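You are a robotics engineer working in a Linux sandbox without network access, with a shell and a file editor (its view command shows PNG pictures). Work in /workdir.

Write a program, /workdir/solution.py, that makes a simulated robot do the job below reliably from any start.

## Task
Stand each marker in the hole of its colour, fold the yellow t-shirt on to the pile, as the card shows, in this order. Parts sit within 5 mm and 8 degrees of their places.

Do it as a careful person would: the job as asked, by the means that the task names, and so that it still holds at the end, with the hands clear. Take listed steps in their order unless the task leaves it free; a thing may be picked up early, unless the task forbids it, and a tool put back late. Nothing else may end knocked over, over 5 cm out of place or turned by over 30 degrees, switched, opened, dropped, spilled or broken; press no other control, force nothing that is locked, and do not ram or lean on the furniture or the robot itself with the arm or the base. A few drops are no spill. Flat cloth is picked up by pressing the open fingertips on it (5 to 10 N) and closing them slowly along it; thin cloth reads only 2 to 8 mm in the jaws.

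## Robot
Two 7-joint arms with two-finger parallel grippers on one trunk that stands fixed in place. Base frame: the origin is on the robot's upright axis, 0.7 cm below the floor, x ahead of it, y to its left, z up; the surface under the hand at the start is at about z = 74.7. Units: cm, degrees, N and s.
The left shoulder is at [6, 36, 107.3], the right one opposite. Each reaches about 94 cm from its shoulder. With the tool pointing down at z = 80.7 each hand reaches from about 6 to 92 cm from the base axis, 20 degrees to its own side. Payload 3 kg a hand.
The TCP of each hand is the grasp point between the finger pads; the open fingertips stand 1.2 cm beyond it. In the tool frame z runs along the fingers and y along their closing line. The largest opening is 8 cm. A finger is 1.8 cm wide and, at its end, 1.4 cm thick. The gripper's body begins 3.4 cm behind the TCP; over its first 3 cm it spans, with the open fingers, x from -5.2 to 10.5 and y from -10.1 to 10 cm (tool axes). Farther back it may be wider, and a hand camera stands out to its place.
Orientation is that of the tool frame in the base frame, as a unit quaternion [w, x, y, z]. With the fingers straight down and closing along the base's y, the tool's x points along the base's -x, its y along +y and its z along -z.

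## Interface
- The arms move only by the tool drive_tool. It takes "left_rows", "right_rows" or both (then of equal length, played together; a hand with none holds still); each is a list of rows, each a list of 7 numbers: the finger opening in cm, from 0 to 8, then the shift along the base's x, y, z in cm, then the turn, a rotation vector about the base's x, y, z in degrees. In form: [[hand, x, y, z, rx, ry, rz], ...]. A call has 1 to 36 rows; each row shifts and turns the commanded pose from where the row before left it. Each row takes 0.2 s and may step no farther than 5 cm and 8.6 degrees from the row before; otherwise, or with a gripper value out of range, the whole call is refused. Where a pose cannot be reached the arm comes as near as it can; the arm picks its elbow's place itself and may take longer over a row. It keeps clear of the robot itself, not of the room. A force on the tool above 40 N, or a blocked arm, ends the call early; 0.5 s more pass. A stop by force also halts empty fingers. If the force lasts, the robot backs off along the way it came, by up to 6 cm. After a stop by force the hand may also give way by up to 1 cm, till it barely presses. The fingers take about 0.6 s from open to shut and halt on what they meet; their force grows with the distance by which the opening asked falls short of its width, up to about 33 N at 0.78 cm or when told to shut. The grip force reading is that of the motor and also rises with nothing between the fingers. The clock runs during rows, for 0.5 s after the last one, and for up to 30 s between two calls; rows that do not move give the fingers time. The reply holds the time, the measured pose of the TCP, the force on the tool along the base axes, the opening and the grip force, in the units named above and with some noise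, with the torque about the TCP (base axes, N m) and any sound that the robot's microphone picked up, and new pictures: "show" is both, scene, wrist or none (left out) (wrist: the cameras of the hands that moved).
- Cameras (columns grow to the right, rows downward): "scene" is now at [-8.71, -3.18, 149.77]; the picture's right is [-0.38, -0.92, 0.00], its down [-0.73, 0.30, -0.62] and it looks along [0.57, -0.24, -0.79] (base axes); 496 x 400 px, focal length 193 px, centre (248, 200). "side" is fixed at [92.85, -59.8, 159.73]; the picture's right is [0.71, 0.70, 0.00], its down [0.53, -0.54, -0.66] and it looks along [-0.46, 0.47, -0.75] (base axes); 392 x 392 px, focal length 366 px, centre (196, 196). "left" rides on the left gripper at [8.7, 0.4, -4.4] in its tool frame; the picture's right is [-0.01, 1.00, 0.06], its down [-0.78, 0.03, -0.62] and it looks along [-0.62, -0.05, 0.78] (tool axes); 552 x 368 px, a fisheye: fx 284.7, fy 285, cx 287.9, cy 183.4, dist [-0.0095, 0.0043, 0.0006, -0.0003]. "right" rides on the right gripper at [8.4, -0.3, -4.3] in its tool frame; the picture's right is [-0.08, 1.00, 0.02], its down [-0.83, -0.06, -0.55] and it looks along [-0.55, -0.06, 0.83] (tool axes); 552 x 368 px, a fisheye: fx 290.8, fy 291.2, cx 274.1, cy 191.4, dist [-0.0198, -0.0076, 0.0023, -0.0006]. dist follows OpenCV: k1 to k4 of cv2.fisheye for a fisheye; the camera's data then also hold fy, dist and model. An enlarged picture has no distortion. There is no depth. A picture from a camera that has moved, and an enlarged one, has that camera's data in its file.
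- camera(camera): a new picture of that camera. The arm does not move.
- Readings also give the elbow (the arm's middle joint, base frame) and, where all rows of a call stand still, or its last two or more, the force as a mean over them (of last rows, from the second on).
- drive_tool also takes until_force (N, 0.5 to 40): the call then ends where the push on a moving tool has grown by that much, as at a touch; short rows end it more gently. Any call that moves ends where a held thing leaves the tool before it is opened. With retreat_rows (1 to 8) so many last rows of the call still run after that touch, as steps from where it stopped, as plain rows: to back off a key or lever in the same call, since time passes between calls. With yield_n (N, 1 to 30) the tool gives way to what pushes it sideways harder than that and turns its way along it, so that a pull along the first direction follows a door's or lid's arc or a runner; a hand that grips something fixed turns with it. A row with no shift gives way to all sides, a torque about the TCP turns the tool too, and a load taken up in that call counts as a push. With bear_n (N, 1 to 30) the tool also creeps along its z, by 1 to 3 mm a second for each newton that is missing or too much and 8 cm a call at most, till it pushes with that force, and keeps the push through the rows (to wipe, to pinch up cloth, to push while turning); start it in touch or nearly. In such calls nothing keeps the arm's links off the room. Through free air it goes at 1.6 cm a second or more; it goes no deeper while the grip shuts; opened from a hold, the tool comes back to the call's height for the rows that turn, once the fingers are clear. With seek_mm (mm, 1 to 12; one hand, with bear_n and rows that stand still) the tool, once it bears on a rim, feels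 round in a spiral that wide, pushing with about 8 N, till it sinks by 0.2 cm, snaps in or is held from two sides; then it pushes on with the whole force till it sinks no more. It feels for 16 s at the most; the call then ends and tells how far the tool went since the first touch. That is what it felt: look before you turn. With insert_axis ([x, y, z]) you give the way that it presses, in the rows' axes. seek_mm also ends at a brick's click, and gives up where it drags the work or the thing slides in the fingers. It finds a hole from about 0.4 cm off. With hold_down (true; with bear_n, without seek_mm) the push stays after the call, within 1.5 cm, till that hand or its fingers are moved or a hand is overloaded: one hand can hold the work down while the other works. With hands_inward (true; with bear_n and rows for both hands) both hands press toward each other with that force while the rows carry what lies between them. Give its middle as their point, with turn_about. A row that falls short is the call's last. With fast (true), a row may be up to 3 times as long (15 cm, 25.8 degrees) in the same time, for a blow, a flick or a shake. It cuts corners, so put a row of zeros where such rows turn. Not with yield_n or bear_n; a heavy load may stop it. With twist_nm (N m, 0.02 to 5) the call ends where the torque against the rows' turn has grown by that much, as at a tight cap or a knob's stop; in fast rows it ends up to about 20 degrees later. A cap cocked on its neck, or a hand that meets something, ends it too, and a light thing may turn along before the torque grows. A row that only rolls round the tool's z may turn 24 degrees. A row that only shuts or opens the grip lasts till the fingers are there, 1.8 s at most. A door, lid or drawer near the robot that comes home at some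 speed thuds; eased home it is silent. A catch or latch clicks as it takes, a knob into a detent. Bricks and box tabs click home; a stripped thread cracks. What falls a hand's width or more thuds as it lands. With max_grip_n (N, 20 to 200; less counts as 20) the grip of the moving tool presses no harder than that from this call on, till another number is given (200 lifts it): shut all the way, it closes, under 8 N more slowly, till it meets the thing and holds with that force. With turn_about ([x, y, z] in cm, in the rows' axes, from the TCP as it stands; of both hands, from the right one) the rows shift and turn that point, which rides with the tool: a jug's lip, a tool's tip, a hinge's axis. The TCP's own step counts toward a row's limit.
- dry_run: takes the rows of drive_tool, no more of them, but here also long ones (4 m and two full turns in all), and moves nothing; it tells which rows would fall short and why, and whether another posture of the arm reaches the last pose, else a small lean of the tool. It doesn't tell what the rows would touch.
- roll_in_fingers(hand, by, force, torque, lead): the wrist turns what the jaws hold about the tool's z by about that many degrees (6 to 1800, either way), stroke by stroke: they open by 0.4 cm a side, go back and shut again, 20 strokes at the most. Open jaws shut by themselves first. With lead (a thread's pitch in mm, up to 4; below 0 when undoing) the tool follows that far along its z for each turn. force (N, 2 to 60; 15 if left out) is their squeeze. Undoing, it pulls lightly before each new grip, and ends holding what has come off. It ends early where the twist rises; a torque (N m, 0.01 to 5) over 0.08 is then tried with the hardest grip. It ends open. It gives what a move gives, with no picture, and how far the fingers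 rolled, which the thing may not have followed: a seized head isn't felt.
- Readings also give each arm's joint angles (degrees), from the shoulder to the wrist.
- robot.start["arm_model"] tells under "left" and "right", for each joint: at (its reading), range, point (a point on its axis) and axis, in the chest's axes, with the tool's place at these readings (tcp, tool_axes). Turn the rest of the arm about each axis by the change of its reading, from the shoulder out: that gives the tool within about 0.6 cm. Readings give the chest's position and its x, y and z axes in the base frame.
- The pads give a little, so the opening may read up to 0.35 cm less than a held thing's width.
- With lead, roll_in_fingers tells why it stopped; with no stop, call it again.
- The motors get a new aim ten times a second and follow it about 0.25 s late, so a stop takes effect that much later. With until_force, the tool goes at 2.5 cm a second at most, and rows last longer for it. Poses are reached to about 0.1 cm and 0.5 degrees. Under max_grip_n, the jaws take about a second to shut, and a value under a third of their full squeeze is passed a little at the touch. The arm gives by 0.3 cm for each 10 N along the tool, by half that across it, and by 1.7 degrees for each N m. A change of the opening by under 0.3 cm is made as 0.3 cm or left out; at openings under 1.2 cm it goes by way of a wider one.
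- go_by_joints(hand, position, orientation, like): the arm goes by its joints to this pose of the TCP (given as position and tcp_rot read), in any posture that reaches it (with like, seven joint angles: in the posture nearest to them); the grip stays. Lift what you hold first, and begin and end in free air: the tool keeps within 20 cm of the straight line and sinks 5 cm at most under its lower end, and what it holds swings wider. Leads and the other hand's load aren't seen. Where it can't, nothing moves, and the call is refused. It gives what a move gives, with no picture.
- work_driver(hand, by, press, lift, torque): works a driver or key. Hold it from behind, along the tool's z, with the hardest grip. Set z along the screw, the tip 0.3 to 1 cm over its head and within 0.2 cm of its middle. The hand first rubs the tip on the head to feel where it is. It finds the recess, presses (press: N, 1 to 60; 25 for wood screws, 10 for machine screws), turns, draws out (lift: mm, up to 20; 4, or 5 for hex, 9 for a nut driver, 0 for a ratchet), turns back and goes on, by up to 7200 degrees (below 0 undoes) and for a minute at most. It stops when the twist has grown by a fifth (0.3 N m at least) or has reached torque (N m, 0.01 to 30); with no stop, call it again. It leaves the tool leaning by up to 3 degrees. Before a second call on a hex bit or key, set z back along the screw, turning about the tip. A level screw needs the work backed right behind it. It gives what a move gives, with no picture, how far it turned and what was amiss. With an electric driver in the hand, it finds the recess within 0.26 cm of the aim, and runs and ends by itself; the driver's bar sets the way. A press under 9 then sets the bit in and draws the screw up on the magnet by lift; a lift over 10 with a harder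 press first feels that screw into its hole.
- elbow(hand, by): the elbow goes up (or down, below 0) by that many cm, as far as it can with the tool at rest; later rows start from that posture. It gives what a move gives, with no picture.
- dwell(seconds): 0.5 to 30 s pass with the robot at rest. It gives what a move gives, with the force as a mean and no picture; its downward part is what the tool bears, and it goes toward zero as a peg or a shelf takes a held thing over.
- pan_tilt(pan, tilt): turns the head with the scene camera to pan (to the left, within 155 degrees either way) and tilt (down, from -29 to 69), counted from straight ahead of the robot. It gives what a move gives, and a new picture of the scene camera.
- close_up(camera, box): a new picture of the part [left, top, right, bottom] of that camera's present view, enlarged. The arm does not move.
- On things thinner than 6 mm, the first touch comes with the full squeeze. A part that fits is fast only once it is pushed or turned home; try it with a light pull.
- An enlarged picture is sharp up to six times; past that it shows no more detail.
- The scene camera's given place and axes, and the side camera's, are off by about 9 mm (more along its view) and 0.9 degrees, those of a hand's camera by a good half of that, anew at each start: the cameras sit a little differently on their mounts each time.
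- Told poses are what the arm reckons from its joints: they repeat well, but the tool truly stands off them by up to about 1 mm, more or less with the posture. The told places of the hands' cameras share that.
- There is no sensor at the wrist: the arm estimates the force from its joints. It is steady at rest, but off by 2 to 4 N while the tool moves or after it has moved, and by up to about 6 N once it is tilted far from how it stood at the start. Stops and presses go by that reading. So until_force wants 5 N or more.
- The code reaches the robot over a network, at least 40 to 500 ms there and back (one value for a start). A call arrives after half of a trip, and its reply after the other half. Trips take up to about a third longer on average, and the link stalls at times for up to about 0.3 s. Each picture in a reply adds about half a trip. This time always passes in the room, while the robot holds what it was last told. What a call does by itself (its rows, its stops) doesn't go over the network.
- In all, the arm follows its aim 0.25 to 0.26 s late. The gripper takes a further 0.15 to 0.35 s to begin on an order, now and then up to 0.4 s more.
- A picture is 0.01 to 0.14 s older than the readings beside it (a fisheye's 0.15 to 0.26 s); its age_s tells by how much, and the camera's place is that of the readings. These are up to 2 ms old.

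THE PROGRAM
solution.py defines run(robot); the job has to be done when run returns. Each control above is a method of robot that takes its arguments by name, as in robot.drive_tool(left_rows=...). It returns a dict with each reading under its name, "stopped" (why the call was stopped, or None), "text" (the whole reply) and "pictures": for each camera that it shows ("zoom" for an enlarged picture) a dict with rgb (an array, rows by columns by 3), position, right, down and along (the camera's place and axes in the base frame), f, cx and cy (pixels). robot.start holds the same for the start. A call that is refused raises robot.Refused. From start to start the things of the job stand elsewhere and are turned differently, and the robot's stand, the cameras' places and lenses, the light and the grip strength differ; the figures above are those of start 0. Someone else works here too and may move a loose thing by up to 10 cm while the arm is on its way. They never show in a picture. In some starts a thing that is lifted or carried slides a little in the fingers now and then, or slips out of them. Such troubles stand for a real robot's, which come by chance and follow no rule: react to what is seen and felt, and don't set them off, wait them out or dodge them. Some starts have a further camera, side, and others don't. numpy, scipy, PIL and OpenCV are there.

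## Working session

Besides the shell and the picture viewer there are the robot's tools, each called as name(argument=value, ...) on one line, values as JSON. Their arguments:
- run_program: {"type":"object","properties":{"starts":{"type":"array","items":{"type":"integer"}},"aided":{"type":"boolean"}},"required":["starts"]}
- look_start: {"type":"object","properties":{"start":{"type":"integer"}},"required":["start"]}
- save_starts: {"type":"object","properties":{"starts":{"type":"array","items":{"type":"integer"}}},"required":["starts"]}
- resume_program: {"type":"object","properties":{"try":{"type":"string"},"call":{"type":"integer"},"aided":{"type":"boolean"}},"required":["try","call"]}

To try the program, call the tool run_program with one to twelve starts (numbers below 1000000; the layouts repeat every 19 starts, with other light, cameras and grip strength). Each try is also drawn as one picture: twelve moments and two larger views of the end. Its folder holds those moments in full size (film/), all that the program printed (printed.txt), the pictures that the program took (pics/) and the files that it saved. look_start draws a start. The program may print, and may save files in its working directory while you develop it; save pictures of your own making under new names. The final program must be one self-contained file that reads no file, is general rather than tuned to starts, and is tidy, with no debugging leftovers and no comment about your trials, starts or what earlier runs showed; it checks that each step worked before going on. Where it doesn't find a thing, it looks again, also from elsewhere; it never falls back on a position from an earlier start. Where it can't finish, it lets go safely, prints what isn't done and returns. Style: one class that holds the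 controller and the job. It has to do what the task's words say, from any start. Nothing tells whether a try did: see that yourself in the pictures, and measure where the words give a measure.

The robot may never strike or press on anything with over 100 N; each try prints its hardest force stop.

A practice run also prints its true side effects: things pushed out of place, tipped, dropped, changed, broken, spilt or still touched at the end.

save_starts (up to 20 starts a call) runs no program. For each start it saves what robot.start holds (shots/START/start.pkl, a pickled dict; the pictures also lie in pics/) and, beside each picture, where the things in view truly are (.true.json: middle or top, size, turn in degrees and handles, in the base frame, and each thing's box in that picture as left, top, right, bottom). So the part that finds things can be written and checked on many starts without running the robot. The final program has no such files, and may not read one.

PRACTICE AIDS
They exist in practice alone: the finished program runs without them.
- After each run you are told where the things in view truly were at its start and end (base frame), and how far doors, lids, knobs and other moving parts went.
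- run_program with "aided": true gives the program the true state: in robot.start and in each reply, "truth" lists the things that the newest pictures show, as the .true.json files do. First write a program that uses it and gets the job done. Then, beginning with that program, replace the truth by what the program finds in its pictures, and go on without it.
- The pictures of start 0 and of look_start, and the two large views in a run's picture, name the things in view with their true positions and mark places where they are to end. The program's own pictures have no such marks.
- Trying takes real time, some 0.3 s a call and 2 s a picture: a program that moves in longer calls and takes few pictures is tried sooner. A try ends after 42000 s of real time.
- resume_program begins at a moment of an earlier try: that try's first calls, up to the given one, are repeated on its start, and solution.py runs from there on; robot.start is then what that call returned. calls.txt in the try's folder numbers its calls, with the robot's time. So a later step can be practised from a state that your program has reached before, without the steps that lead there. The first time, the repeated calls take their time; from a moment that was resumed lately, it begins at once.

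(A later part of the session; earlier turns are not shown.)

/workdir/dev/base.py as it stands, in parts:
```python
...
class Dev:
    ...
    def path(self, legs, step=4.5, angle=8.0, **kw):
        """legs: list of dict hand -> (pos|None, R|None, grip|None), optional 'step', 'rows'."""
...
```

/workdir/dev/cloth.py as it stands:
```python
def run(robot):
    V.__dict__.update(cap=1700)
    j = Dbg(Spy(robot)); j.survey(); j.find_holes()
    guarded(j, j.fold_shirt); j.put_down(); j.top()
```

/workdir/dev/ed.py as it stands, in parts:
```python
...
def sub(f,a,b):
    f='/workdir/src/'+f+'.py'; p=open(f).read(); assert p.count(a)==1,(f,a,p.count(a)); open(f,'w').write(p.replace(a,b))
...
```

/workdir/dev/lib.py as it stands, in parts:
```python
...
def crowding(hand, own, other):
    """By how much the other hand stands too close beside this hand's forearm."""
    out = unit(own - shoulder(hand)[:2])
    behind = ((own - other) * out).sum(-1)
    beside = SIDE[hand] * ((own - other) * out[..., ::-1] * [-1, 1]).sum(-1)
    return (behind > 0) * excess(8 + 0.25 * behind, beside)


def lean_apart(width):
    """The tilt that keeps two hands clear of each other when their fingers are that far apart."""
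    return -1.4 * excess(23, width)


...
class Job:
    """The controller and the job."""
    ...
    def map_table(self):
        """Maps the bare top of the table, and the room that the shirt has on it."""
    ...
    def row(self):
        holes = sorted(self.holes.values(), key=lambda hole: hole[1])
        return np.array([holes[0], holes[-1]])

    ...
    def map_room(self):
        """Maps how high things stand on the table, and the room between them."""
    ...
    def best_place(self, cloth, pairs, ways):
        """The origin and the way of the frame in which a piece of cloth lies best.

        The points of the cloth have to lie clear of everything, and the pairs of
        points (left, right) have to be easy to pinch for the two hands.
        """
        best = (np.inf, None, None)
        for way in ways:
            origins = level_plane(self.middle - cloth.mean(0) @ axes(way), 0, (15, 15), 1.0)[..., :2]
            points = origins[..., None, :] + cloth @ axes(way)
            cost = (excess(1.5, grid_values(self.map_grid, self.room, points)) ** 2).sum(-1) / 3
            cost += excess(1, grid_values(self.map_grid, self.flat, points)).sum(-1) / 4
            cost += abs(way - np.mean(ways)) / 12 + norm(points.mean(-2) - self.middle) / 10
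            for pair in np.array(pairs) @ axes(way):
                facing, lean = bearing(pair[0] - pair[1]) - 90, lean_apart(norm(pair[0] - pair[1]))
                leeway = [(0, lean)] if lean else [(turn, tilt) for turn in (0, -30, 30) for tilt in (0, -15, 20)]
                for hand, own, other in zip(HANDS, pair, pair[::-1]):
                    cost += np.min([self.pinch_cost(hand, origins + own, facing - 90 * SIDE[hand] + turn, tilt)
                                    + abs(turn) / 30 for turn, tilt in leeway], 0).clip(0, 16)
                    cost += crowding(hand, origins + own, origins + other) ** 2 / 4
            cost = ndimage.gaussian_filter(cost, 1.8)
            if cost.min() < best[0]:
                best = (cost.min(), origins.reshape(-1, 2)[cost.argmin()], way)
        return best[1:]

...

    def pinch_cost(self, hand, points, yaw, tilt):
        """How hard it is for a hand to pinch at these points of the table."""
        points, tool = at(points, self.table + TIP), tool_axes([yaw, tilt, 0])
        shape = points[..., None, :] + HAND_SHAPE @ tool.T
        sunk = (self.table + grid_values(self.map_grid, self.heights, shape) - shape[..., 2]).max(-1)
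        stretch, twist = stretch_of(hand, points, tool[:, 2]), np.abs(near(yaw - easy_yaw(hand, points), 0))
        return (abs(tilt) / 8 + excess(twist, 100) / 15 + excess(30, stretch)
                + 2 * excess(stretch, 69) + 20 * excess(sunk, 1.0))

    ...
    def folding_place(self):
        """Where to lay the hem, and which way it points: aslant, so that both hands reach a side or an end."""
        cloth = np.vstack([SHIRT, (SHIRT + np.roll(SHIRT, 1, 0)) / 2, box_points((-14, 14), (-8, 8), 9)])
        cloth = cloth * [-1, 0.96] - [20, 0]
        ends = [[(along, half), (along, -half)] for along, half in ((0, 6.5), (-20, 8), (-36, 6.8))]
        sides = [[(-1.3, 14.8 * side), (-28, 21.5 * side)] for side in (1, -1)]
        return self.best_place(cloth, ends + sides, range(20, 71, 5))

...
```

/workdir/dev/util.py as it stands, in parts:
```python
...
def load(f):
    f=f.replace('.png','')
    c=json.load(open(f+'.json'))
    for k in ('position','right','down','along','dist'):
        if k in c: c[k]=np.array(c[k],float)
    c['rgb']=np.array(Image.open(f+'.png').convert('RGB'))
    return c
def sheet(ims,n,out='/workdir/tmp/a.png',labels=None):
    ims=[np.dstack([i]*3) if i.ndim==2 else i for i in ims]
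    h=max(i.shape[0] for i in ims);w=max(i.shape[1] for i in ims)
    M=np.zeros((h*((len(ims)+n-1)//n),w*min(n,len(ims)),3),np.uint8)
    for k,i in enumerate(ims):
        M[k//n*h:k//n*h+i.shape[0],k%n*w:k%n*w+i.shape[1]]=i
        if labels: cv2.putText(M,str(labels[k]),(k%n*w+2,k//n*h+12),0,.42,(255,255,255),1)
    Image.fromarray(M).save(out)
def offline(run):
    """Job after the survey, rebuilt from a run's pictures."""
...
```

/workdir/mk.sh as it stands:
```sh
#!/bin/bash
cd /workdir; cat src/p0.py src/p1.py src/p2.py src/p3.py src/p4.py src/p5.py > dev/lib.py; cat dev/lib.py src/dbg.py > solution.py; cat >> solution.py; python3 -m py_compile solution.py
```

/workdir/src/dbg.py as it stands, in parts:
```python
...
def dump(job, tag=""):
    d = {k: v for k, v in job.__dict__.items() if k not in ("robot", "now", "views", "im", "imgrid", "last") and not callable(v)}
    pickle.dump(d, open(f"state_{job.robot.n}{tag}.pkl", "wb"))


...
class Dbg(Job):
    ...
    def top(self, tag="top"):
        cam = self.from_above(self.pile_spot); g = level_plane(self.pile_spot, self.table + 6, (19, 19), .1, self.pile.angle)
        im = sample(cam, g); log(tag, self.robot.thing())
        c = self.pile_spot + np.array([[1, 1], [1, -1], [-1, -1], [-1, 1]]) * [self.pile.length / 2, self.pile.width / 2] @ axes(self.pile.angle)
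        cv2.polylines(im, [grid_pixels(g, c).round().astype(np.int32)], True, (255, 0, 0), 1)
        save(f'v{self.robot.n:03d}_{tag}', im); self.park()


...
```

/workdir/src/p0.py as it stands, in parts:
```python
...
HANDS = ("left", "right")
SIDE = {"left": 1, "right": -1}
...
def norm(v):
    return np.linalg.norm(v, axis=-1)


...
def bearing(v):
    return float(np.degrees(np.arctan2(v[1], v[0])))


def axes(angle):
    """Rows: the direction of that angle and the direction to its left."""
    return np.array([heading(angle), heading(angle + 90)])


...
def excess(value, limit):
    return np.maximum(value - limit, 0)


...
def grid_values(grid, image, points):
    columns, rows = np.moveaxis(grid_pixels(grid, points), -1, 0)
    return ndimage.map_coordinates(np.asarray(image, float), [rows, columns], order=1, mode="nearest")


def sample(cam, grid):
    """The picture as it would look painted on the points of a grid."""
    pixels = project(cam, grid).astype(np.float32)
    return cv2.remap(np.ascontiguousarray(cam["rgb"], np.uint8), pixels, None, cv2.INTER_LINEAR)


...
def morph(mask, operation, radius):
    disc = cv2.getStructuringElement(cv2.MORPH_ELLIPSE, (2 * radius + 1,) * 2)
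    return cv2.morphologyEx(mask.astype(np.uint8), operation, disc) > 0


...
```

```bash
cd /workdir; cat src/p3.py; cat dev/util.py dev/ed.py
```

```text
    # ------------------------------------------------------------- markers

    def rings_in(self, cam, z, colours=COLOURS):
        """The middles of the coloured rings that a picture shows at the height z."""
        grid = level_plane(self.board_spot + [6, 0], z, (22, 22), 0.1)
        image = sample(cam, grid)
        radius = np.hypot(*np.mgrid[-24:25, -24:25]) * 0.1
        ring, hole, rim = (1.0 < radius) & (radius < 1.4), radius < 0.65, (1.95 < radius) & (radius < 2.4)
        kernel = ring / ring.sum() - hole / hole.sum() - rim / rim.sum()
        rings = {}
        for colour in colours:
            mask = colour_mask(image, colour)
            score = cv2.filter2D(mask.astype(np.float32), -1, kernel)
            if score.max() > 0.4:
                mask &= norm(grid - grid.reshape(-1, 3)[score.argmax()]) < 2.2
                moments = cv2.moments(cv2.convexHull(np.argwhere(blobs(mask)[0]).astype(np.int32)))
                rings[colour] = grid_points(grid, np.array([moments["m01"], moments["m10"]]) / moments["m00"])
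        return rings

    def find_holes(self):
        """Places the stand's holes from the survey's pictures."""
        cams = self.views["right"] + [self.head_picture_of(at(self.board_spot, self.table + 2), 21)]
        rings = [self.rings_in(cam, self.table + 4.8) for cam in cams]
        seen = np.array([[c in found for c in COLOURS] for found in rings], float)
        if seen.sum(0).min() < 2:
            raise RuntimeError("the stand's holes are not to be seen")
        pixels = [project(cam, [found.get(c, UP) for c in COLOURS]) for cam, found in zip(cams, rings)]
        holes, _ = triangulate(cams, pixels, seen)
        holes[:, 2] = np.clip(holes[:, 2].mean(), self.table + 4.2, self.table + 5.4)
        self.holes = dict(zip(COLOURS, holes))

    def stands(self, cam, colour):
        """Whether the marker is seen upright in its hole."""
        hole = self.holes[colour]
        sideways = unit(np.cross(UP, hole - cam["position"]))
        mask = colour_mask(sample(cam, plane(hole + 5 * UP, UP, sideways, (2, 1.6), 0.1)), colour)
        return np.mean((mask.sum(1) > 3) & (mask.sum(1) < 23)) > 0.9

    def marker_in(self, cam, colour, centre, half):
        """The two ends of a marker that lies near centre, or None."""
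        grid = level_plane(centre, self.table + 1.2, (half, half), max(0.08, half / 250))
        mask = colour_mask(sample(cam, grid), colour)
        hole = self.holes[colour]
        return bar_of(grid, mask & (norm(to_height(cam, grid, hole[2]) - hole) > 2.1))

    def look_at_stand(self):
        """Follows the stand if it has moved; returns the colours that do not stand in it, from left to right."""
        cam = self.head_picture_of(np.mean(list(self.holes.values()), 0), 18)
        for colour, ring in self.rings_in(cam, self.holes["red"][2]).items():
            if norm(ring - self.holes[colour]) > 0.3 and not self.stands(cam, colour):
                self.holes[colour] = ring
        return sorted((c for c in COLOURS if not self.stands(cam, c)), key=lambda c: -self.holes[c][1])

    def look_at_markers(self):
        """Returns the ends of the markers that do not stand yet (None if not found)."""
        self.park("right")
        lying = dict.fromkeys(self.look_at_stand())
        for half in (32, 55):
            if any(ends is None for ends in lying.values()):
                cam = self.head_picture_of(at(self.board_spot, self.table), half)
                for colour in [c for c in lying if lying[c] is None]:
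                    lying[colour] = self.marker_in(cam, colour, self.board_spot, half)
        for shift, yaw in (((14, 0), 150), ((-8, -8), 0), ((0, 16), 60), ((0, -24), 60)):
            if any(ends is None for ends in lying.values()):
                spot = at(self.board_spot + shift, self.table)
                self.travel({"right": self.viewpoint(spot, 38, yaw, 20)}, rest=3)
                cam = self.hand_picture("right")
                for colour in [c for c in lying if lying[c] is None]:
                    lying[colour] = self.marker_in(cam, colour, spot, 28)
        return lying

    def handy(self, ends, others):
        """Whether the leaning hand has the room and the reach to take this marker near its cap."""
        yaw = bearing(ends[1] - ends[0])
        grasp = ends[1, :2] - 2.3 * heading(yaw)
        along, across = ((np.array(list(self.holes.values()))[:, :2] - grasp) @ axes(yaw).T).T
        stretch = stretch_of("right", at(grasp, self.table + 12), tool_axes([yaw, MARKER_TILT, 0])[:, 2])
        return (not np.any((along > -15) & (along < 20) & (np.abs(across) < 13.8))
                and abs(yaw) < 125 and 26 < stretch < 67 and self.leeway(grasp, others) > 3.9)

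    def leeway(self, point, others):
        return min([norm(np.linspace(*ends, 25)[:, :2] - point).min() for ends in others] + [50])

    def take_marker(self, colour, ends, tilt, others):
        """Takes a lying marker: near its cap if the hand leans, else near its middle.

        Returns its ends as they lay, or None if it is not in the hand.
        """
        grasp = None
        for _ in range(5):
            cap = unit((ends[1] - ends[0])[:2])
            if tilt:
                point, yaw = ends[1, :2] - 2.0 * cap, bearing(cap)
            else:
                points = [ends.mean(0)[:2] + s * cap for s in (0, 1, -1, 2, -2)]
                point = max(points, key=lambda p: min(self.leeway(p, others), 3.8))
                yaw = near(bearing(cap), 10 if grasp is None else grasp[3], 180)
            raised = grid_values(self.map_grid, self.board, point + box_points((-1.5, 1.5), (-1.5, 1.5)))
            floor = self.table + 0.6 * (raised.max() > 0.5)
            new = pose(at(point, floor + (1.55 if tilt else 1.4)), yaw, tilt, grip=2.6)
            if grasp is not None and norm(new[:2] - grasp[:2]) < 1.0 and abs(new[3] - grasp[3]) < 8:
                break
            hover = new + pose(at(-(2.0 if tilt else -2.0) * heading(yaw), 9), grip=5.4)
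            if not self.travel({"right": hover}, rest=2):
                return None
            grasp = new
            cam = self.hand_picture("right")
            ends = self.marker_in(cam, colour, ends.mean(0), 16)
            if ends is None:
                return None
            ends = to_height(cam, ends, floor + 0.75)
        else:
            return None
        above = new + pose(2.6 * UP)
        self.move({"right": self.changed("right", grip=new[6])}, rest=2)
        if self.move({"right": [new + pose(6 * UP), above]}, step=2.5, rest=1) and self.trim({"right": above}):
            if not self.move({"right": new}, step=0.4, until_force=8):
                self.move({"right": self.changed("right", 0.15 * UP)})
        if self.aim["right"][2] > new[2] + 0.65:
            return None
        self.move({"right": self.changed("right", grip=0)}, step=0.4, rest=3)
        self.taken_at = self.aim["right"].copy()
        if 1.0 < self.gap("right") < 2.0:
            self.move({"right": self.changed("right", 3 * UP)}, step=1.5)
        if 1.0 < self.gap("right") < 2.0:
            return ends
        self.move({"right": [self.changed("right", grip=2.8), self.changed("right", 5 * UP, grip=2.8)]}, step=1)
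        return None

    def free_place(self, others):
        """Where on the bare table a marker would lie handy: its middle and its way."""
        grid = self.map_grid
        bare = signed_distance(self.bare, 0.4)
        low = signed_distance(morph(self.bare | (self.board > 0), cv2.MORPH_CLOSE, 4)
                              | (grid[..., 0] < 36), 0.4)
        spots = box_points((38, 66), (self.board_spot[1] - 40, self.board_spot[1] + 25), 1.5)
        for spot in spots[np.argsort(norm(spots - self.board_spot + [4, 10]))]:
            for way in (0, -30, 30, -60, 60, -90):
                frame = axes(way)
                ends = spot + np.outer([-6, 6], frame[0])
                if (grid_values(grid, bare, np.linspace(*ends, 7)).min() > 3.5
                        and grid_values(grid, low, spot + box_points((2, 13), (-11, 11), 2) @ frame).min() > 0
                        and min(self.leeway(p, others) for p in np.linspace(*ends, 7)) > 4.8
                        and all(self.handy(ends + slack, others) for slack in box_points((-1, 1), (-1, 1), 3))):
                    return spot, way
        raise RuntimeError("there is no free place to lay a marker down")

    def shift_marker(self, colour, ends, others):
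        """Lays a marker where the leaning hand can take it."""
        spot, way = self.free_place(others)
        ends = self.take_marker(colour, ends, 0, others)
        if ends is None:
            return
        cap = unit((ends[1] - ends[0])[:2])
        point = spot + heading(way) * ((self.taken_at[:2] - ends.mean(0)[:2]) @ cap)
        yaw = near(self.taken_at[3] + way - bearing(cap), bearing(point - [6, -36]) + 45)
        away = -4 * heading(self.stand_angle()) if self.leeway(self.taken_at[:2], [self.row()]) < 9 else (0, 0)
        height = self.table + (17 if self.standing else 8.5)
        down = pose(at(point, self.table + 1.5), yaw)
        if self.move({"right": [self.changed("right", z=height), self.changed("right", at(away, 0), z=height),
                                pose(at(point, height), yaw), down + pose(UP)]}, step=3):
            self.move({"right": down}, step=0.4, until_force=8)
        self.move({"right": self.changed("right", grip=3)}, step=0.7, rest=2)

    def row(self):
        holes = sorted(self.holes.values(), key=lambda hole: hole[1])
        return np.array([holes[0], holes[-1]])

    def stand_angle(self):
        return bearing(self.row()[1] - self.row()[0]) - 90

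    def marker_in_hand(self, colour):
        """The held marker's foot and its upward axis, in the tool frame."""
        hand = self.measured("right")
        tool = tool_axes(hand[3:6])
        cam = self.head_picture_of(hand[:3] - 4 * UP, 11)
        upward = unit(UP - tool[2, 1] * tool[:, 1])
        grid = plane(hand[:3] - 7.5 * upward, upward, np.cross(upward, tool[:, 1]), (5.5, 7), 0.06)
        parts = [grid[b] for b in blobs(colour_mask(sample(cam, grid), colour), 300)[:3]]
        if not parts:
            return None
        points = np.concatenate(parts)
        middle = points.mean(0)
        axis = np.linalg.svd(points - middle, full_matrices=False)[2][0]
        axis *= np.sign(axis[2])
        low, high = np.percentile((points - middle) @ axis, [0.2, 99.8])
        shaft = points[np.abs((points - middle) @ axis - (low + high) / 2) < (high - low) / 2 - 1.0]
        if high - low < 5 or len(shaft) < 200:
            return None
        sideways = np.cross(axis, tool[:, 1])
        slope, offset = np.polyfit((shaft - middle) @ axis, (shaft - middle) @ sideways, 1)
        sight = unit(middle - cam["position"])
        low += 0.5 * abs(sight @ axis) / np.sqrt(1 - (sight @ axis) ** 2)
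        foot = middle + low * axis + (offset + slope * low) * sideways
        return (foot - hand[:3]) @ tool, unit(axis + slope * sideways) @ tool

    def feel_into_hole(self, entry, depth):
        """Lowers the marker; where its foot meets the rim, tries again a little to each side."""
        offsets = [radius * heading(entry[3] + turn + half) for radius, turns in ((0.28, (0, 60, 120)), (0.55, (0, 30, 150, 90)))
                   for turn in turns for half in (0, 180)]
        for offset in [(0, 0)] + offsets:
            over = entry + pose(at(offset, 0.7))
            self.move({"right": [self.changed("right", z=over[2]), over]}, step=1.5, rest=1)
            if not self.trim({"right": over}, 0.09) or self.gap("right") < 0.9:
                return False
            self.move({"right": entry + pose(at(offset, -depth))}, step=0.3, until_force=6)
            if entry[2] - self.measured("right")[2] > 0.9:
                return True
        return False

    def insert_marker(self, colour):
        """Turns the held marker upright, lowers it into its hole and lets go."""
        def shown(height):
            hole = self.holes[colour]
            return pose(hole + [3, -2.5, height], bearing(hole - shoulder("right")) + 95, MARKER_TILT - 90)

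        for _ in range(2):
            self.move({"right": self.changed("right", z=max(self.aim["right"][2], self.table + 26))}, step=3.5, skips=0)
            if not self.unwind("right", shown(25)):
                self.move({"right": [self.changed("right", yaw=shown(25)[3]), shown(25)]}, step=3.5)
            self.look_at_stand()
            self.move({"right": [shown(22), shown(13.5)]}, step=3, rest=2)
            held = self.marker_in_hand(colour) if self.gap("right") > 0.9 else None
            if held is None:
                break
            (foot, axis), hole = held, self.holes[colour]
            tilt = float(np.clip(-np.degrees(np.arctan2(-axis[0], -axis[2])), -75, -30))
            for yaw in self.stand_angle() + np.arange(135, 80, -5):
                tool = tool_axes([yaw, tilt, 0])
                if stretch_of("right", hole - tool @ foot, tool[:, 2]) < 68:
                    break
            if (tool @ axis)[2] < 0.995 or -(tool @ foot)[2] < 6.5:
                break
            entry = pose(hole - tool @ foot, yaw, tilt)
            self.move({"right": [entry + pose(3 * UP), entry + pose(UP)]}, step=1.5)
            lowest = entry[2] + (HAND_SHAPE @ tool[2]).min()
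            if self.feel_into_hole(entry, min(2.8, lowest - self.table - 1.3)):
                self.move({"right": self.changed("right", grip=3.0)}, step=0.5, rest=3)
                back = at(-2.2 * heading(yaw), 1.5)
                self.move({"right": [self.changed("right", back), self.changed("right", back + 14 * UP)]}, step=2.5)
                return
        self.lay_marker_down()

    def lay_marker_down(self):
        """Puts a marker that did not go in back on the table."""
        if self.gap("right") > 0.9:
            spot, way = self.free_place(self.lying_about)
            down = pose(at(spot + 4 * heading(way), self.table + 1.6), way, MARKER_TILT)
            self.travel({"right": down + pose(6 * UP)}, clear=24)
            self.move({"right": down}, step=0.5, until_force=6)
        self.move({"right": self.changed("right", grip=3)}, step=0.7, rest=2)

    def stand_markers(self):
        """Fills the holes from left to right; the hand then never meets a standing marker."""
        self.find_holes()
        for _ in range(14):
            lying = self.look_at_markers()
            self.standing = len(COLOURS) - len(lying)
            found = {c: ends for c, ends in lying.items() if ends is not None}
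            if not found:
                break
            others = {c: [ends for k, ends in found.items() if k != c] for c in found}
            awkward = [c for c in found if not self.handy(found[c], [])]
            colour = min(awkward, key=lambda c: self.leeway(found[c].mean(0)[:2], [self.row()]),
                         default=next(iter(found)))
            self.lying_about = others[colour]
            if not self.handy(found[colour], others[colour]):
                self.shift_marker(colour, found[colour], others[colour])
            elif self.take_marker(colour, found[colour], MARKER_TILT, others[colour]) is not None:
                self.insert_marker(colour)
        else:
            lying = self.look_at_markers()
        return [f"the {colour} marker does not stand in its hole" for colour in lying]
import json,glob,sys,os
import numpy as np, cv2
from PIL import Image
def load(f):
    f=f.replace('.png','')
    c=json.load(open(f+'.json'))
    for k in ('position','right','down','along','dist'):
        if k in c: c[k]=np.array(c[k],float)
    c['rgb']=np.array(Image.open(f+'.png').convert('RGB'))
    return c
def sheet(ims,n,out='/workdir/tmp/a.png',labels=None):
    ims=[np.dstack([i]*3) if i.ndim==2 else i for i in ims]
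    h=max(i.shape[0] for i in ims);w=max(i.shape[1] for i in ims)
    M=np.zeros((h*((len(ims)+n-1)//n),w*min(n,len(ims)),3),np.uint8)
    for k,i in enumerate(ims):
        M[k//n*h:k//n*h+i.shape[0],k%n*w:k%n*w+i.shape[1]]=i
        if labels: cv2.putText(M,str(labels[k]),(k%n*w+2,k//n*h+12),0,.42,(255,255,255),1)
    Image.fromarray(M).save(out)
def offline(run):
    """Job after the survey, rebuilt from a run's pictures."""
    import lib,pickle
    from lib import at,remounted,HANDS
    fs=[f for f in sorted(glob.glob(run+'/pics/*.png')) if '/000_' not in f]
    P=[load(f) for f in fs[:16]]
    j=lib.Job.__new__(lib.Job); j.mount={n:np.zeros(6) for n in HANDS+('scene',)}; j.table=74.2
    class R:
        def pan_tilt(s,**k): return {'pictures':{'scene':P.pop(0)}}
        def close_up(s,**k): return {'pictures':{'zoom':P.pop(0)}}
        def camera(s,camera): return {'pictures':{camera:P.pop(0)}}
    j.robot=R(); j.park=j.move=j.travel=j.feel_table=lambda *a,**k:True
    keep=P[2]
    j.survey(); P[:]=[keep]
    return j
def job_of(run):
    import lib,pickle
    j=lib.Job.__new__(lib.Job); j.__dict__.update(pickle.load(open(sorted(glob.glob(run+'/state_*.pkl'),key=os.path.getmtime)[0],'rb'))); return j
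def draw_lay(im,g,lay,col):
    import lib
    for f in lib.flaps(lay): cv2.polylines(im,[np.round(lib.grid_pixels(g,f)).astype(np.int32)],True,col,1)
def pics(run):
    """call number -> picture file"""
    fs=sorted((f for f in glob.glob(run+'/pics/*.png') if '/000_' not in f),key=lambda f:int(os.path.basename(f).split('_')[0]))
    ns=[int(l.split()[0][1:]) for l in open(run+'/log.txt') if l[0]=='#' and l.split()[3] in ('close_up','camera','pan_tilt')]
    return dict(zip(ns,fs))
def looks(run):
    """(call, tag, truth) for each look at the shirt"""
    n=0; out=[]
    for l in open(run+'/log.txt'):
        if l[0]=='#': n=int(l.split()[0][1:])
        elif l.startswith('seen'): out.append((n,l.split()[1],eval(l[l.index('{'):]) if '{' in l else None))
    return out
def seen_at(run,n,height=0.5,j=None):
    import lib
    j=j or job_of(run); cam=lib.remounted(load(pics(run)[n]),j.mount['scene'])
    g=lib.level_plane(j.middle,j.table+height,(38,38),0.2); s=j.shirt_in(cam,g,j.tones)
    if s: s.cam=cam
    return j,s
import re
def sub(f,a,b):
    f='/workdir/src/'+f+'.py'; p=open(f).read(); assert p.count(a)==1,(f,a,p.count(a)); open(f,'w').write(p.replace(a,b))
def subdef(f,name,new):
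    f='/workdir/src/'+f+'.py'; p=open(f).read(); m=re.search(r'^( *)def '+name+r'\(.*?(?=\n\n+\1(def |# -|[A-Z#])|\Z)',p,re.S|re.M); assert m,name
    rest=p[m.end():]
    if not new: open(f,'w').write((p[:m.start()]+rest.lstrip('\n')).rstrip('\n')+'\n'); return
    open(f,'w').write(p[:m.start()]+new.strip('\n')+('\n' if not rest else '')+rest)
```

```bash
cd /workdir/dev; python3 - <<'E'
from ed import *
sub('p4','''    def pinch_cost(self, hand, points, yaw, tilt):
        """How hard it is for a hand to pinch at these points of the table."""''','''    def pinch_cost(self, hand, points, yaw, tilt, hindered=np.inf):
        """How hard it is for a hand to pinch at these points of the table; things in its way cost hindered at most."""''')
sub('p4','''+ 2 * excess(stretch, 69) + 20 * excess(sunk, 1.0))''','''+ 2 * excess(stretch, 69) + np.minimum(20 * excess(sunk, 1.0), hindered))''')
sub('p4','''facing - 90 * SIDE[hand] + turn, tilt)
                                    + abs(turn) / 30 for turn, tilt in leeway], 0).clip(0, 16)''','''facing - 90 * SIDE[hand] + turn, tilt, 14)
                                    + abs(turn) / 30 for turn, tilt in leeway], 0)''')
E
cd ..; ./mk.sh < dev/cloth.py; cd dev; time python3 t6.py
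```

```text
0 [64.9  1.5] 20 l(15)y0t0c0 r(22)y0t0c0 |l(-15)y0t12c1 r(-23)y0t0c0 |l(7)y-90t-13c0 r(-7)y-90t-13c0 |l(8)y-90t-11c0 r(-8)y-90t-11c0 |[0. 0.]
1 [62.5 -6.3] 25 l(15)y0t0c0 r(22)y0t0c0 |l(-15)y-40t24c1 r(-22)y0t0c0 |l(7)y-90t-13c0 r(-7)y-90t-13c0 |l(8)y-90t-11c0 r(-8)y-90t-11c0 |[0. 0.]
2 [64.1  8.9] 25 l(15)y0t0c0 r(22)y0t0c0 |l(-15)y0t0c0 r(-22)y0t0c0 |l(7)y-90t-13c0 r(-7)y-90t-13c0 |l(8)y-90t-11c0 r(-8)y-90t-11c0 |[0. 0.]
3 [54.4 20.8] 45 l(15)y0t0c0 r(20)y0t0c0 |l(-15)y0t0c0 r(-22)y0t0c0 |l(7)y-90t-3c67 r(-7)y-90t-23c0 |l(8)y-90t-11c2 r(-8)y-90t-11c0 |[0. 0.]
4 [56.3 13.3] 65 l(15)y0t0c0 r(21)y0t0c0 |l(-15)y0t0c0 r(-22)y0t0c0 |l(7)y-90t-13c0 r(-7)y-90t-13c0 |l(8)y-90t-11c0 r(-8)y-90t-11c0 |[0. 0.]
5 [61.5 16.3] 30 l(14)y-0t0c0 r(22)y-0t0c0 |l(-15)y-0t0c0 r(-22)y-0t0c0 |l(7)y89t-13c0 r(-7)y89t-13c0 |l(8)y90t-11c0 r(-8)y90t-11c0 |[ -8.4 -18.4]
6 [64.7 28.2] 65 l(15)y0t0c0 r(21)y0t0c0 |l(-15)y0t0c0 r(-22)y0t0c0 |l(7)y-90t-18c0 r(-7)y-90t-8c26 |l(8)y-90t-11c0 r(-8)y-90t-11c0 |[-12.3 -20.3]
7 [62.4 16.5] 35 l(15)y0t0c0 r(22)y0t0c0 |l(-15)y0t0c0 r(-21)y0t0c0 |l(7)y-90t-13c0 r(-7)y-90t-13c0 |l(7)y-90t-11c0 r(-8)y-90t-11c0 |[-3.6 -3.9]
8 [60.1  8.6] 60 l(15)y0t0c0 r(21)y0t0c0 |l(-14)y0t0c0 r(-20)y0t0c0 |l(7)y-90t-13c0 r(-7)y-90t-13c0 |l(8)y-90t-11c0 r(-8)y-90t-11c0 |[0. 0.]
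9 [61.5  9.5] 65 l(15)y0t0c0 r(20)y0t0c0 |l(-15)y0t0c0 r(-22)y0t0c0 |l(7)y-90t-18c0 r(-7)y-90t-8c0 |l(8)y-90t-11c0 r(-8)y-90t-11c0 |[0. 0.]
10 [56.5 11.3] 60 l(15)y0t0c0 r(21)y0t0c0 |l(-14)y0t0c0 r(-22)y0t0c0 |l(7)y-90t-13c0 r(-7)y-90t-13c0 |l(8)y-90t-11c0 r(-8)y-90t-11c0 |[-4.6 -4.8]
11 [56.5 -0.4] 55 l(15)y0t0c0 r(21)y0t12c1 |l(-15)y0t0c0 r(-22)y0t0c0 |l(7)y-90t-13c0 r(-7)y-90t-13c0 |l(8)y-90t-11c0 r(-7)y-90t-11c0 |[0. 0.]
12 [71.3 -6.6] 20 l(15)y0t0c0 r(22)y0t0c0 |l(-15)y-20t24c14 r(-23)y0t0c0 |l(7)y90t-13c0 r(-7)y90t-13c0 |l(8)y-90t-11c0 r(-8)y-90t-11c0 |[0. 0.]
13 [63.5 10.9] 30 l(14)y-0t0c0 r(22)y-0t0c0 |l(-15)y-0t0c0 r(-22)y-0t0c0 |l(7)y90t-13c0 r(-7)y90t-13c0 |l(8)y90t-11c0 r(-8)y90t-11c0 |[-5.5 -4.8]
14 [63.1 10.8] 30 l(14)y-0t0c0 r(22)y-0t0c0 |l(-15)y-0t0c0 r(-22)y-0t0c0 |l(7)y90t-13c0 r(-7)y90t-13c0 |l(8)y90t-11c0 r(-8)y90t-11c0 |[0. 0.]
15 [71.7 -8.2] 20 l(15)y0t0c0 r(22)y0t0c0 |l(-15)y-20t24c17 r(-23)y0t0c0 |l(7)y90t-13c0 r(-7)y90t-13c0 |l(8)y-90t-11c0 r(-8)y-90t-11c0 |[0. 0.]
16 [66.3 19.6] 30 l(14)y-0t0c0 r(22)y-0t0c0 |l(-15)y-0t0c0 r(-23)y-0t0c0 |l(7)y90t-8c0 r(-7)y90t-18c7 |l(8)y90t-11c0 r(-8)y90t-11c0 |[ -9.4 -10.6]
17 [67.1 32.5] 50 l(15)y0t0c0 r(20)y0t0c0 |l(-14)y0t0c0 r(-20)y0t0c0 |l(7)y-90t-23c0 r(-7)y-90t-3c31 |l(8)y-90t-11c0 r(-7)y-90t-11c0 |[ -2.6 -15.5]
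18 [56.7 21. ] 65 l(15)y0t0c0 r(21)y0t0c0 |l(-15)y0t0c0 r(-22)y0t0c0 |l(7)y-90t-18c0 r(-7)y-90t-8c5 |l(8)y-90t-11c0 r(-8)y-90t-11c0 |[-2.6 -1.9]
real	0m34.234s
user	0m33.532s
sys	0m0.270s
```

View /workdir/tmp/a.png

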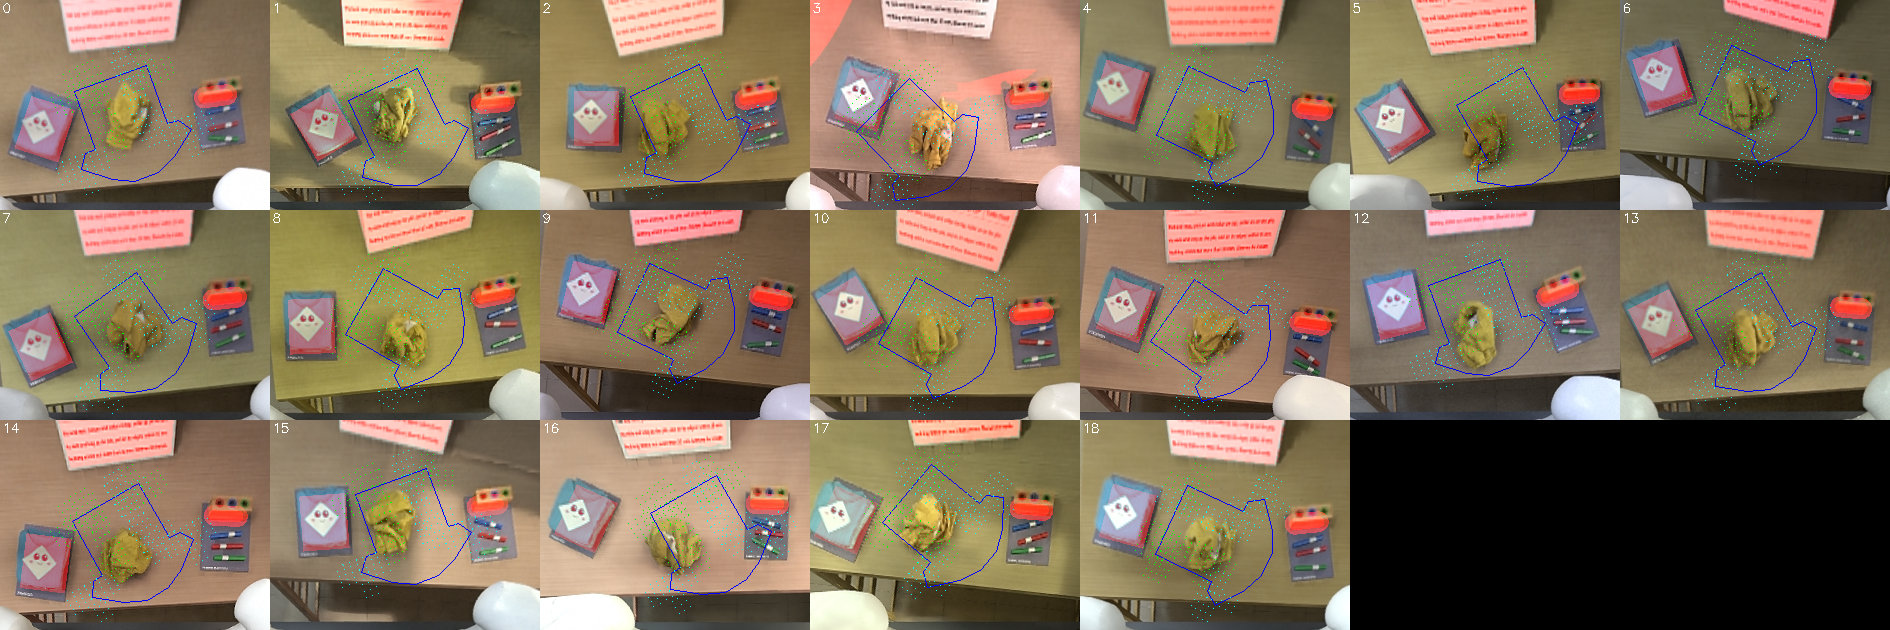

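```bash
cd /workdir/dev; cat > t17.py <<'E'
from util import *; from lib import *; import lib,pickle
np.set_printoptions(precision=1,suppress=True,linewidth=200)
J=pickle.load(open('layouts.pkl','rb'))
for n in map(int,sys.argv[1:]):
    j=Job.__new__(Job); j.__dict__.update(J[n]); j.map_room(); print('layout',n,j.middle,j.table_edge,j.table_angle,j.pile.middle,j.row().mean(0))
    def bp(cloth,pairs,ways):
        self=j
        for way in range(-60,100,10):
            o,_=Job.best_place(j,cloth,pairs,[way]); points=o+cloth@axes(way)
            out=[(excess(1.5, grid_values(self.map_grid, self.room, points)) ** 2).sum(-1) / 3, excess(1, grid_values(self.map_grid, self.flat, points)).sum(-1) / 4]
            cr=0
            for pair in np.array(pairs) @ axes(way):
                facing, lean = bearing(pair[0] - pair[1]) - 90, lean_apart(norm(pair[0] - pair[1]))
                if way<0 and not lean: pair=pair[::-1]; facing+=180
                leeway = [(0, lean)] if lean else [(turn, tilt) for turn in (0, -30, 30) for tilt in (0, -15, 20)]
                for hand, own, other in zip(HANDS, pair, pair[::-1]):
                    out.append(np.min([self.pinch_cost(hand, o + own, facing - 90 * SIDE[hand] + turn, tilt,14)+ abs(turn) / 30 for turn, tilt in leeway], 0))
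                    cr+=crowding(hand, o + own, o + other) ** 2 / 4
            if way>=0: print(way,o,np.array(out),round(cr,1),round(sum(out)+cr))
    j.best_place=bp; j.folding_place()
E
python3 t17.py 6 17 12 15 16
```

```text
layout 6 [57.8 10.9] [31.6  0. ] -5.0 [65.6 50.4] [ 61.9 -24.4  79. ]
0 [73.3  2.9] [1.6 4.5 1.8 1.8 1.2 1.2 1.6 1.6 1.2 1.  4.1 0. ] 50.5 72
10 [72.9  8. ] [1.5 4.6 1.8 1.8 1.2 1.2 1.6 1.6 1.  0.6 3.2 0. ] 29.8 50
20 [70.9 11. ] [6.1 6.4 1.7 3.5 1.2 1.2 1.6 1.6 1.  0.  2.5 1. ] 10.5 39
30 [71.1 19.7] [ 1.9  0.9  1.8 16.5  1.2  1.2  1.6  1.6  1.   0.   2.5  3.5] 6.2 40
40 [69.8 22. ] [ 1.7  0.7  1.8 20.8  1.2  1.2  1.6  1.6  0.4  0.   1.  14. ] 0.0 46
50 [67.9 24.9] [ 2.8  0.7  1.8 25.   1.2  1.2  1.6  1.6  0.   0.   0.   1. ] 0.0 37
60 [65.5 28.3] [ 2.7  0.8  1.8 29.3  1.2  1.2  1.6  1.6  0.   0.   0.   0. ] 0.0 40
70 [61.8 28. ] [ 3.5  0.7  1.8 27.1  1.2  1.2  1.6  1.6  0.   0.   0.   0. ] 0.0 39
80 [57.9 31. ] [ 3.   0.7  1.8 29.   1.2  1.2  1.6  1.6  0.   0.   0.   0. ] 0.8 41
90 [53.8 31.4] [ 1.1  0.3  1.8 27.2  1.2  1.2  1.6  2.   3.   0.   0.   2.9] 4.5 47
layout 17 [57.  18.5] [29.8  0. ] -6.5 [57.2 57.9] [ 61.5 -16.3  78.1]
0 [72.5  4.5] [5.4 9.5 1.8 1.8 1.2 1.2 1.6 1.6 1.3 1.  6.2 0. ] 54.3 87
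10 [71.1  8.6] [ 3.2 10.5  1.8  1.8  1.2  1.2  1.6  1.6  1.   0.7  2.5  0. ] 30.2 57
20 [70.1 12.5] [ 3.4 11.4  1.7  4.   1.2 15.2  1.6  1.6  1.   0.1  1.9  1. ] 12.8 57
30 [70.3 22.2] [ 1.3  4.   1.8 18.4  1.2  1.2  1.7  1.6  1.   0.   0.  14. ] 9.8 56
40 [69.  27.6] [ 3.7  1.5  1.8 26.4  1.2  1.2  1.6  1.6  0.8  0.   0.  14. ] 2.7 56
50 [67.1 32.5] [ 3.1  0.8  1.8 33.6  1.2  1.2  1.6  1.6  0.3  0.   0.   1. ] 0.0 46
60 [64.7 35.8] [ 3.1  0.6  1.8 38.5  1.2  1.2  1.6  1.6  0.   0.   0.   0. ] 0.0 50
70 [61.  35.5] [ 3.7  0.8  1.8 36.6  1.2  1.2  1.6  1.6  0.   0.   0.   0. ] 0.0 49
80 [57.1 33.6] [ 2.1  1.5  1.8 31.9  1.2  1.2  1.6 15.6  0.1  0.   0.   1.4] 0.4 59
90 [53. 32.] [ 0.9  3.1  1.8 27.3  1.2  1.2  1.6 15.9  3.4  0.   0.   2.9] 4.0 63
layout 12 [ 52.2 -14.6] [29.2  0. ] 2.5 [58.3 20.9] [ 64.1 -43.6  78.8]
0 [ 72.7 -11.6] [ 0.   0.8  1.8  1.8  1.2  1.2  1.6  4.2  1.   0.6 20.3  0. ] 19.0 53
10 [72.3 -8.5] [ 0.   0.1  1.8  1.8  1.2  1.2  1.6  3.5  0.9  0.  19.8  0. ] 4.4 36
20 [71.3 -6.6] [ 0.1  0.1  1.7  1.7  1.2  1.2  1.6  2.2  0.2  0.  20.1  1. ] 0.0 31
30 [68.5 -5.9] [ 1.3  1.6  1.8  1.8  1.2  1.2  1.6  1.6  0.   0.  19.1  2.9] 0.0 34
40 [68.2 -3.5] [ 6.1  2.2  1.8  1.8  1.2  1.2  1.6  1.6  0.   0.  19.1 14. ] 0.0 51
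50 [65.3  4.4] [11.1  1.9 15.8  1.8  1.2  1.2  1.6  1.6 14.   0.   6.9  1. ] 0.0 58
60 [60.9  6.7] [ 9.4  3.1 15.8  1.8  1.2  1.2  1.6  1.6 14.   0.   0.3  1. ] 0.7 52
70 [60.2  8.4] [ 1.3  1.5 15.8  1.8  1.2  1.2  1.6  2.   0.   1.2  0.   0. ] 4.4 32
80 [55.3  7.5] [ 4.4  1.1 15.8  1.8  1.2  1.4  1.6  2.8  0.   2.5  0.   0. ] 14.5 47
90 [53.2  8.9] [ 1.   0.7  1.8  1.8  1.2  1.9  1.8 17.4  0.   2.9  0.   0. ] 28.6 59
layout 15 [ 54.6 -15.2] [32.2  0. ] -2.5 [56.3 18.8] [ 63.1 -46.4  77.5]
0 [ 73.1 -14.2] [ 0.9  0.9  3.8  1.8  1.2  1.2  1.6  4.4  1.   1.  24.8  0. ] 15.6 58
10 [72.7 -9.2] [ 1.3  0.6  1.8  1.8  1.2  1.2  1.6  3.   0.9  0.  21.5  0. ] 4.1 39
20 [71.7 -8.2] [ 1.7  1.   1.7  1.7  1.2  1.2  1.6  1.8  0.1  0.  23.1  1. ] 0.0 36
30 [69.9 -7.5] [ 1.9  2.4  1.8  1.8  1.2  1.2  1.6  1.6  0.   0.  23.6 14. ] 0.0 51
40 [68.6 -5.2] [ 6.3  2.9 11.   1.8  1.2  1.2  1.6  1.6  0.   0.  22.  14. ] 0.0 64
50 [66.7  0.7] [ 6.4  1.7 15.8  1.8  1.2  1.2  1.6  1.6 14.   0.  13.1  1. ] 0.1 59
60 [64.3  1.1] [ 3.5  1.3 15.8  1.8  1.2  1.2  1.6 15.8  1.   1.3  8.4  1. ] 2.9 57
70 [60.6  3.8] [ 6.6  1.8 15.3  1.8  1.2  1.2  1.6 16.4  0.   2.5  1.9  0. ] 7.9 58
80 [56.7  4.9] [ 4.1  1.4  1.8  1.8  1.2  1.6  1.6 11.8  0.   2.7  0.   0. ] 18.8 47
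90 [54.6  6.2] [ 0.1  0.2  1.8  1.8  1.2  2.1  1.8 17.6  0.   3.1  0.   3.5] 34.7 68
layout 16 [53.  20.9] [28.  0.] 1.5 [57.7 59.1] [ 63.6 -13.4  79. ]
0 [72.5  6.9] [ 2.8  7.6  1.8  1.8  1.2  1.2  2.5  1.6  1.4  1.  12.6  0. ] 61.5 97
10 [70.1 10.9] [0.9 7.9 1.8 1.8 1.2 1.2 3.9 1.6 1.  0.8 0.  0. ] 35.8 58
20 [68.1 14.9] [1.1 9.  1.7 2.6 1.2 1.2 3.8 1.6 1.  0.3 0.  0. ] 16.6 40
30 [66.3 19.6] [1.5 8.6 1.8 8.6 1.2 1.2 3.1 1.6 1.  0.  0.  1. ] 5.7 35
40 [65.  24.9] [ 0.6  6.1  1.8 16.6  1.2  1.2  2.1  1.6  0.6  0.   0.  14. ] 0.8 47
50 [63.1 33.8] [ 1.1  0.4  1.8 29.3  1.2  1.2  3.3  1.6  0.5  0.   0.   0. ] 0.4 41
60 [60.7 36.2] [ 1.9  0.5  1.8 33.1  1.2  1.2  1.6  1.6  0.   0.   0.   1. ] 0.0 44
70 [58.  37.9] [ 1.6  0.4  1.8 35.7  1.2  1.2  1.6  1.6  0.   0.   0.   0. ] 0.0 45
80 [54.1 38. ] [ 1.6  0.4  1.8 34.3  1.2  1.2  1.6  1.6  2.3  0.   0.   0.6] 0.0 47
90 [49.  36.3] [ 2.6  1.5  5.1 28.8  1.2  1.2  1.6  7.6  7.4  0.   0.   1.9] 1.9 61
```

```bash
cd /workdir/dev; ls ../runs | sed 's/_start/ /' | awk '{a[$1]=a[$1]" "$2} END{for(k in a) print k":"a[k]}' | sort | tail -12; cat > t18.py <<'E'
from util import *; from lib import *; import lib,pickle
if not os.path.exists('maps.pkl'):
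    J={}
    for r in sorted(glob.glob('/workdir/runs/0[23][0-9]_*'))[::-1]:
        s=int(r.split('start')[1])
        if s in J: continue
        try:
            hp=Job.head_picture
            def h(j,p): j.last=hp(j,p); return j.last
            Job.head_picture=h
            j=offline(r); Job.head_picture=hp
            J[s]={k:v for k,v in j.__dict__.items() if k in('last','table','pile_spot','board_spot','mount')}
        except Exception as e: print(r,repr(e)); Job.head_picture=hp
    pickle.dump(J,open('maps.pkl','wb'))
ims=[];L=[]
for n,d in sorted(pickle.load(open('maps.pkl','rb')).items()):
    j=Job.__new__(Job); j.__dict__.update(d); j.head_picture=lambda p:j.last; j.map_table()
    im=sample(j.last,j.map_grid)
    for m,c in ((j.bare,(0,255,0)),(j.tall,(255,0,0)),(j.board,(0,0,255))):
        im[m&~morph(m,cv2.MORPH_ERODE,2)]=c
    ims.append(cv2.resize(im,None,fx=.7,fy=.7,interpolation=cv2.INTER_AREA)); L.append(n)
sheet(ims,8,labels=L)
E
time python3 t18.py
```

```text
018: 17
019: 17
020: 17
021: 0 1 11 12 16 2 3 4 5 6 7 8
022: 0 1 11 12 16 2 5 6
023: 0 1 12 16 2 5
024: 10 12 13 14 15 16 17 18 6 9
025: 38 39 40 41 42 43 44 47 48 50 53 55
026: 39 42 45 46 49 50 51 52 55 56
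027: 38
028: 47
029: 57 58 59 60 61 62 63 64 65 66 67 68
/workdir/runs/029_start65 IndexError('pop from empty list')
/workdir/runs/028_start47 IndexError('pop from empty list')
/workdir/runs/027_start38 IndexError('pop from empty list')
real	1m5.216s
user	1m32.683s
sys	0m2.480s
```

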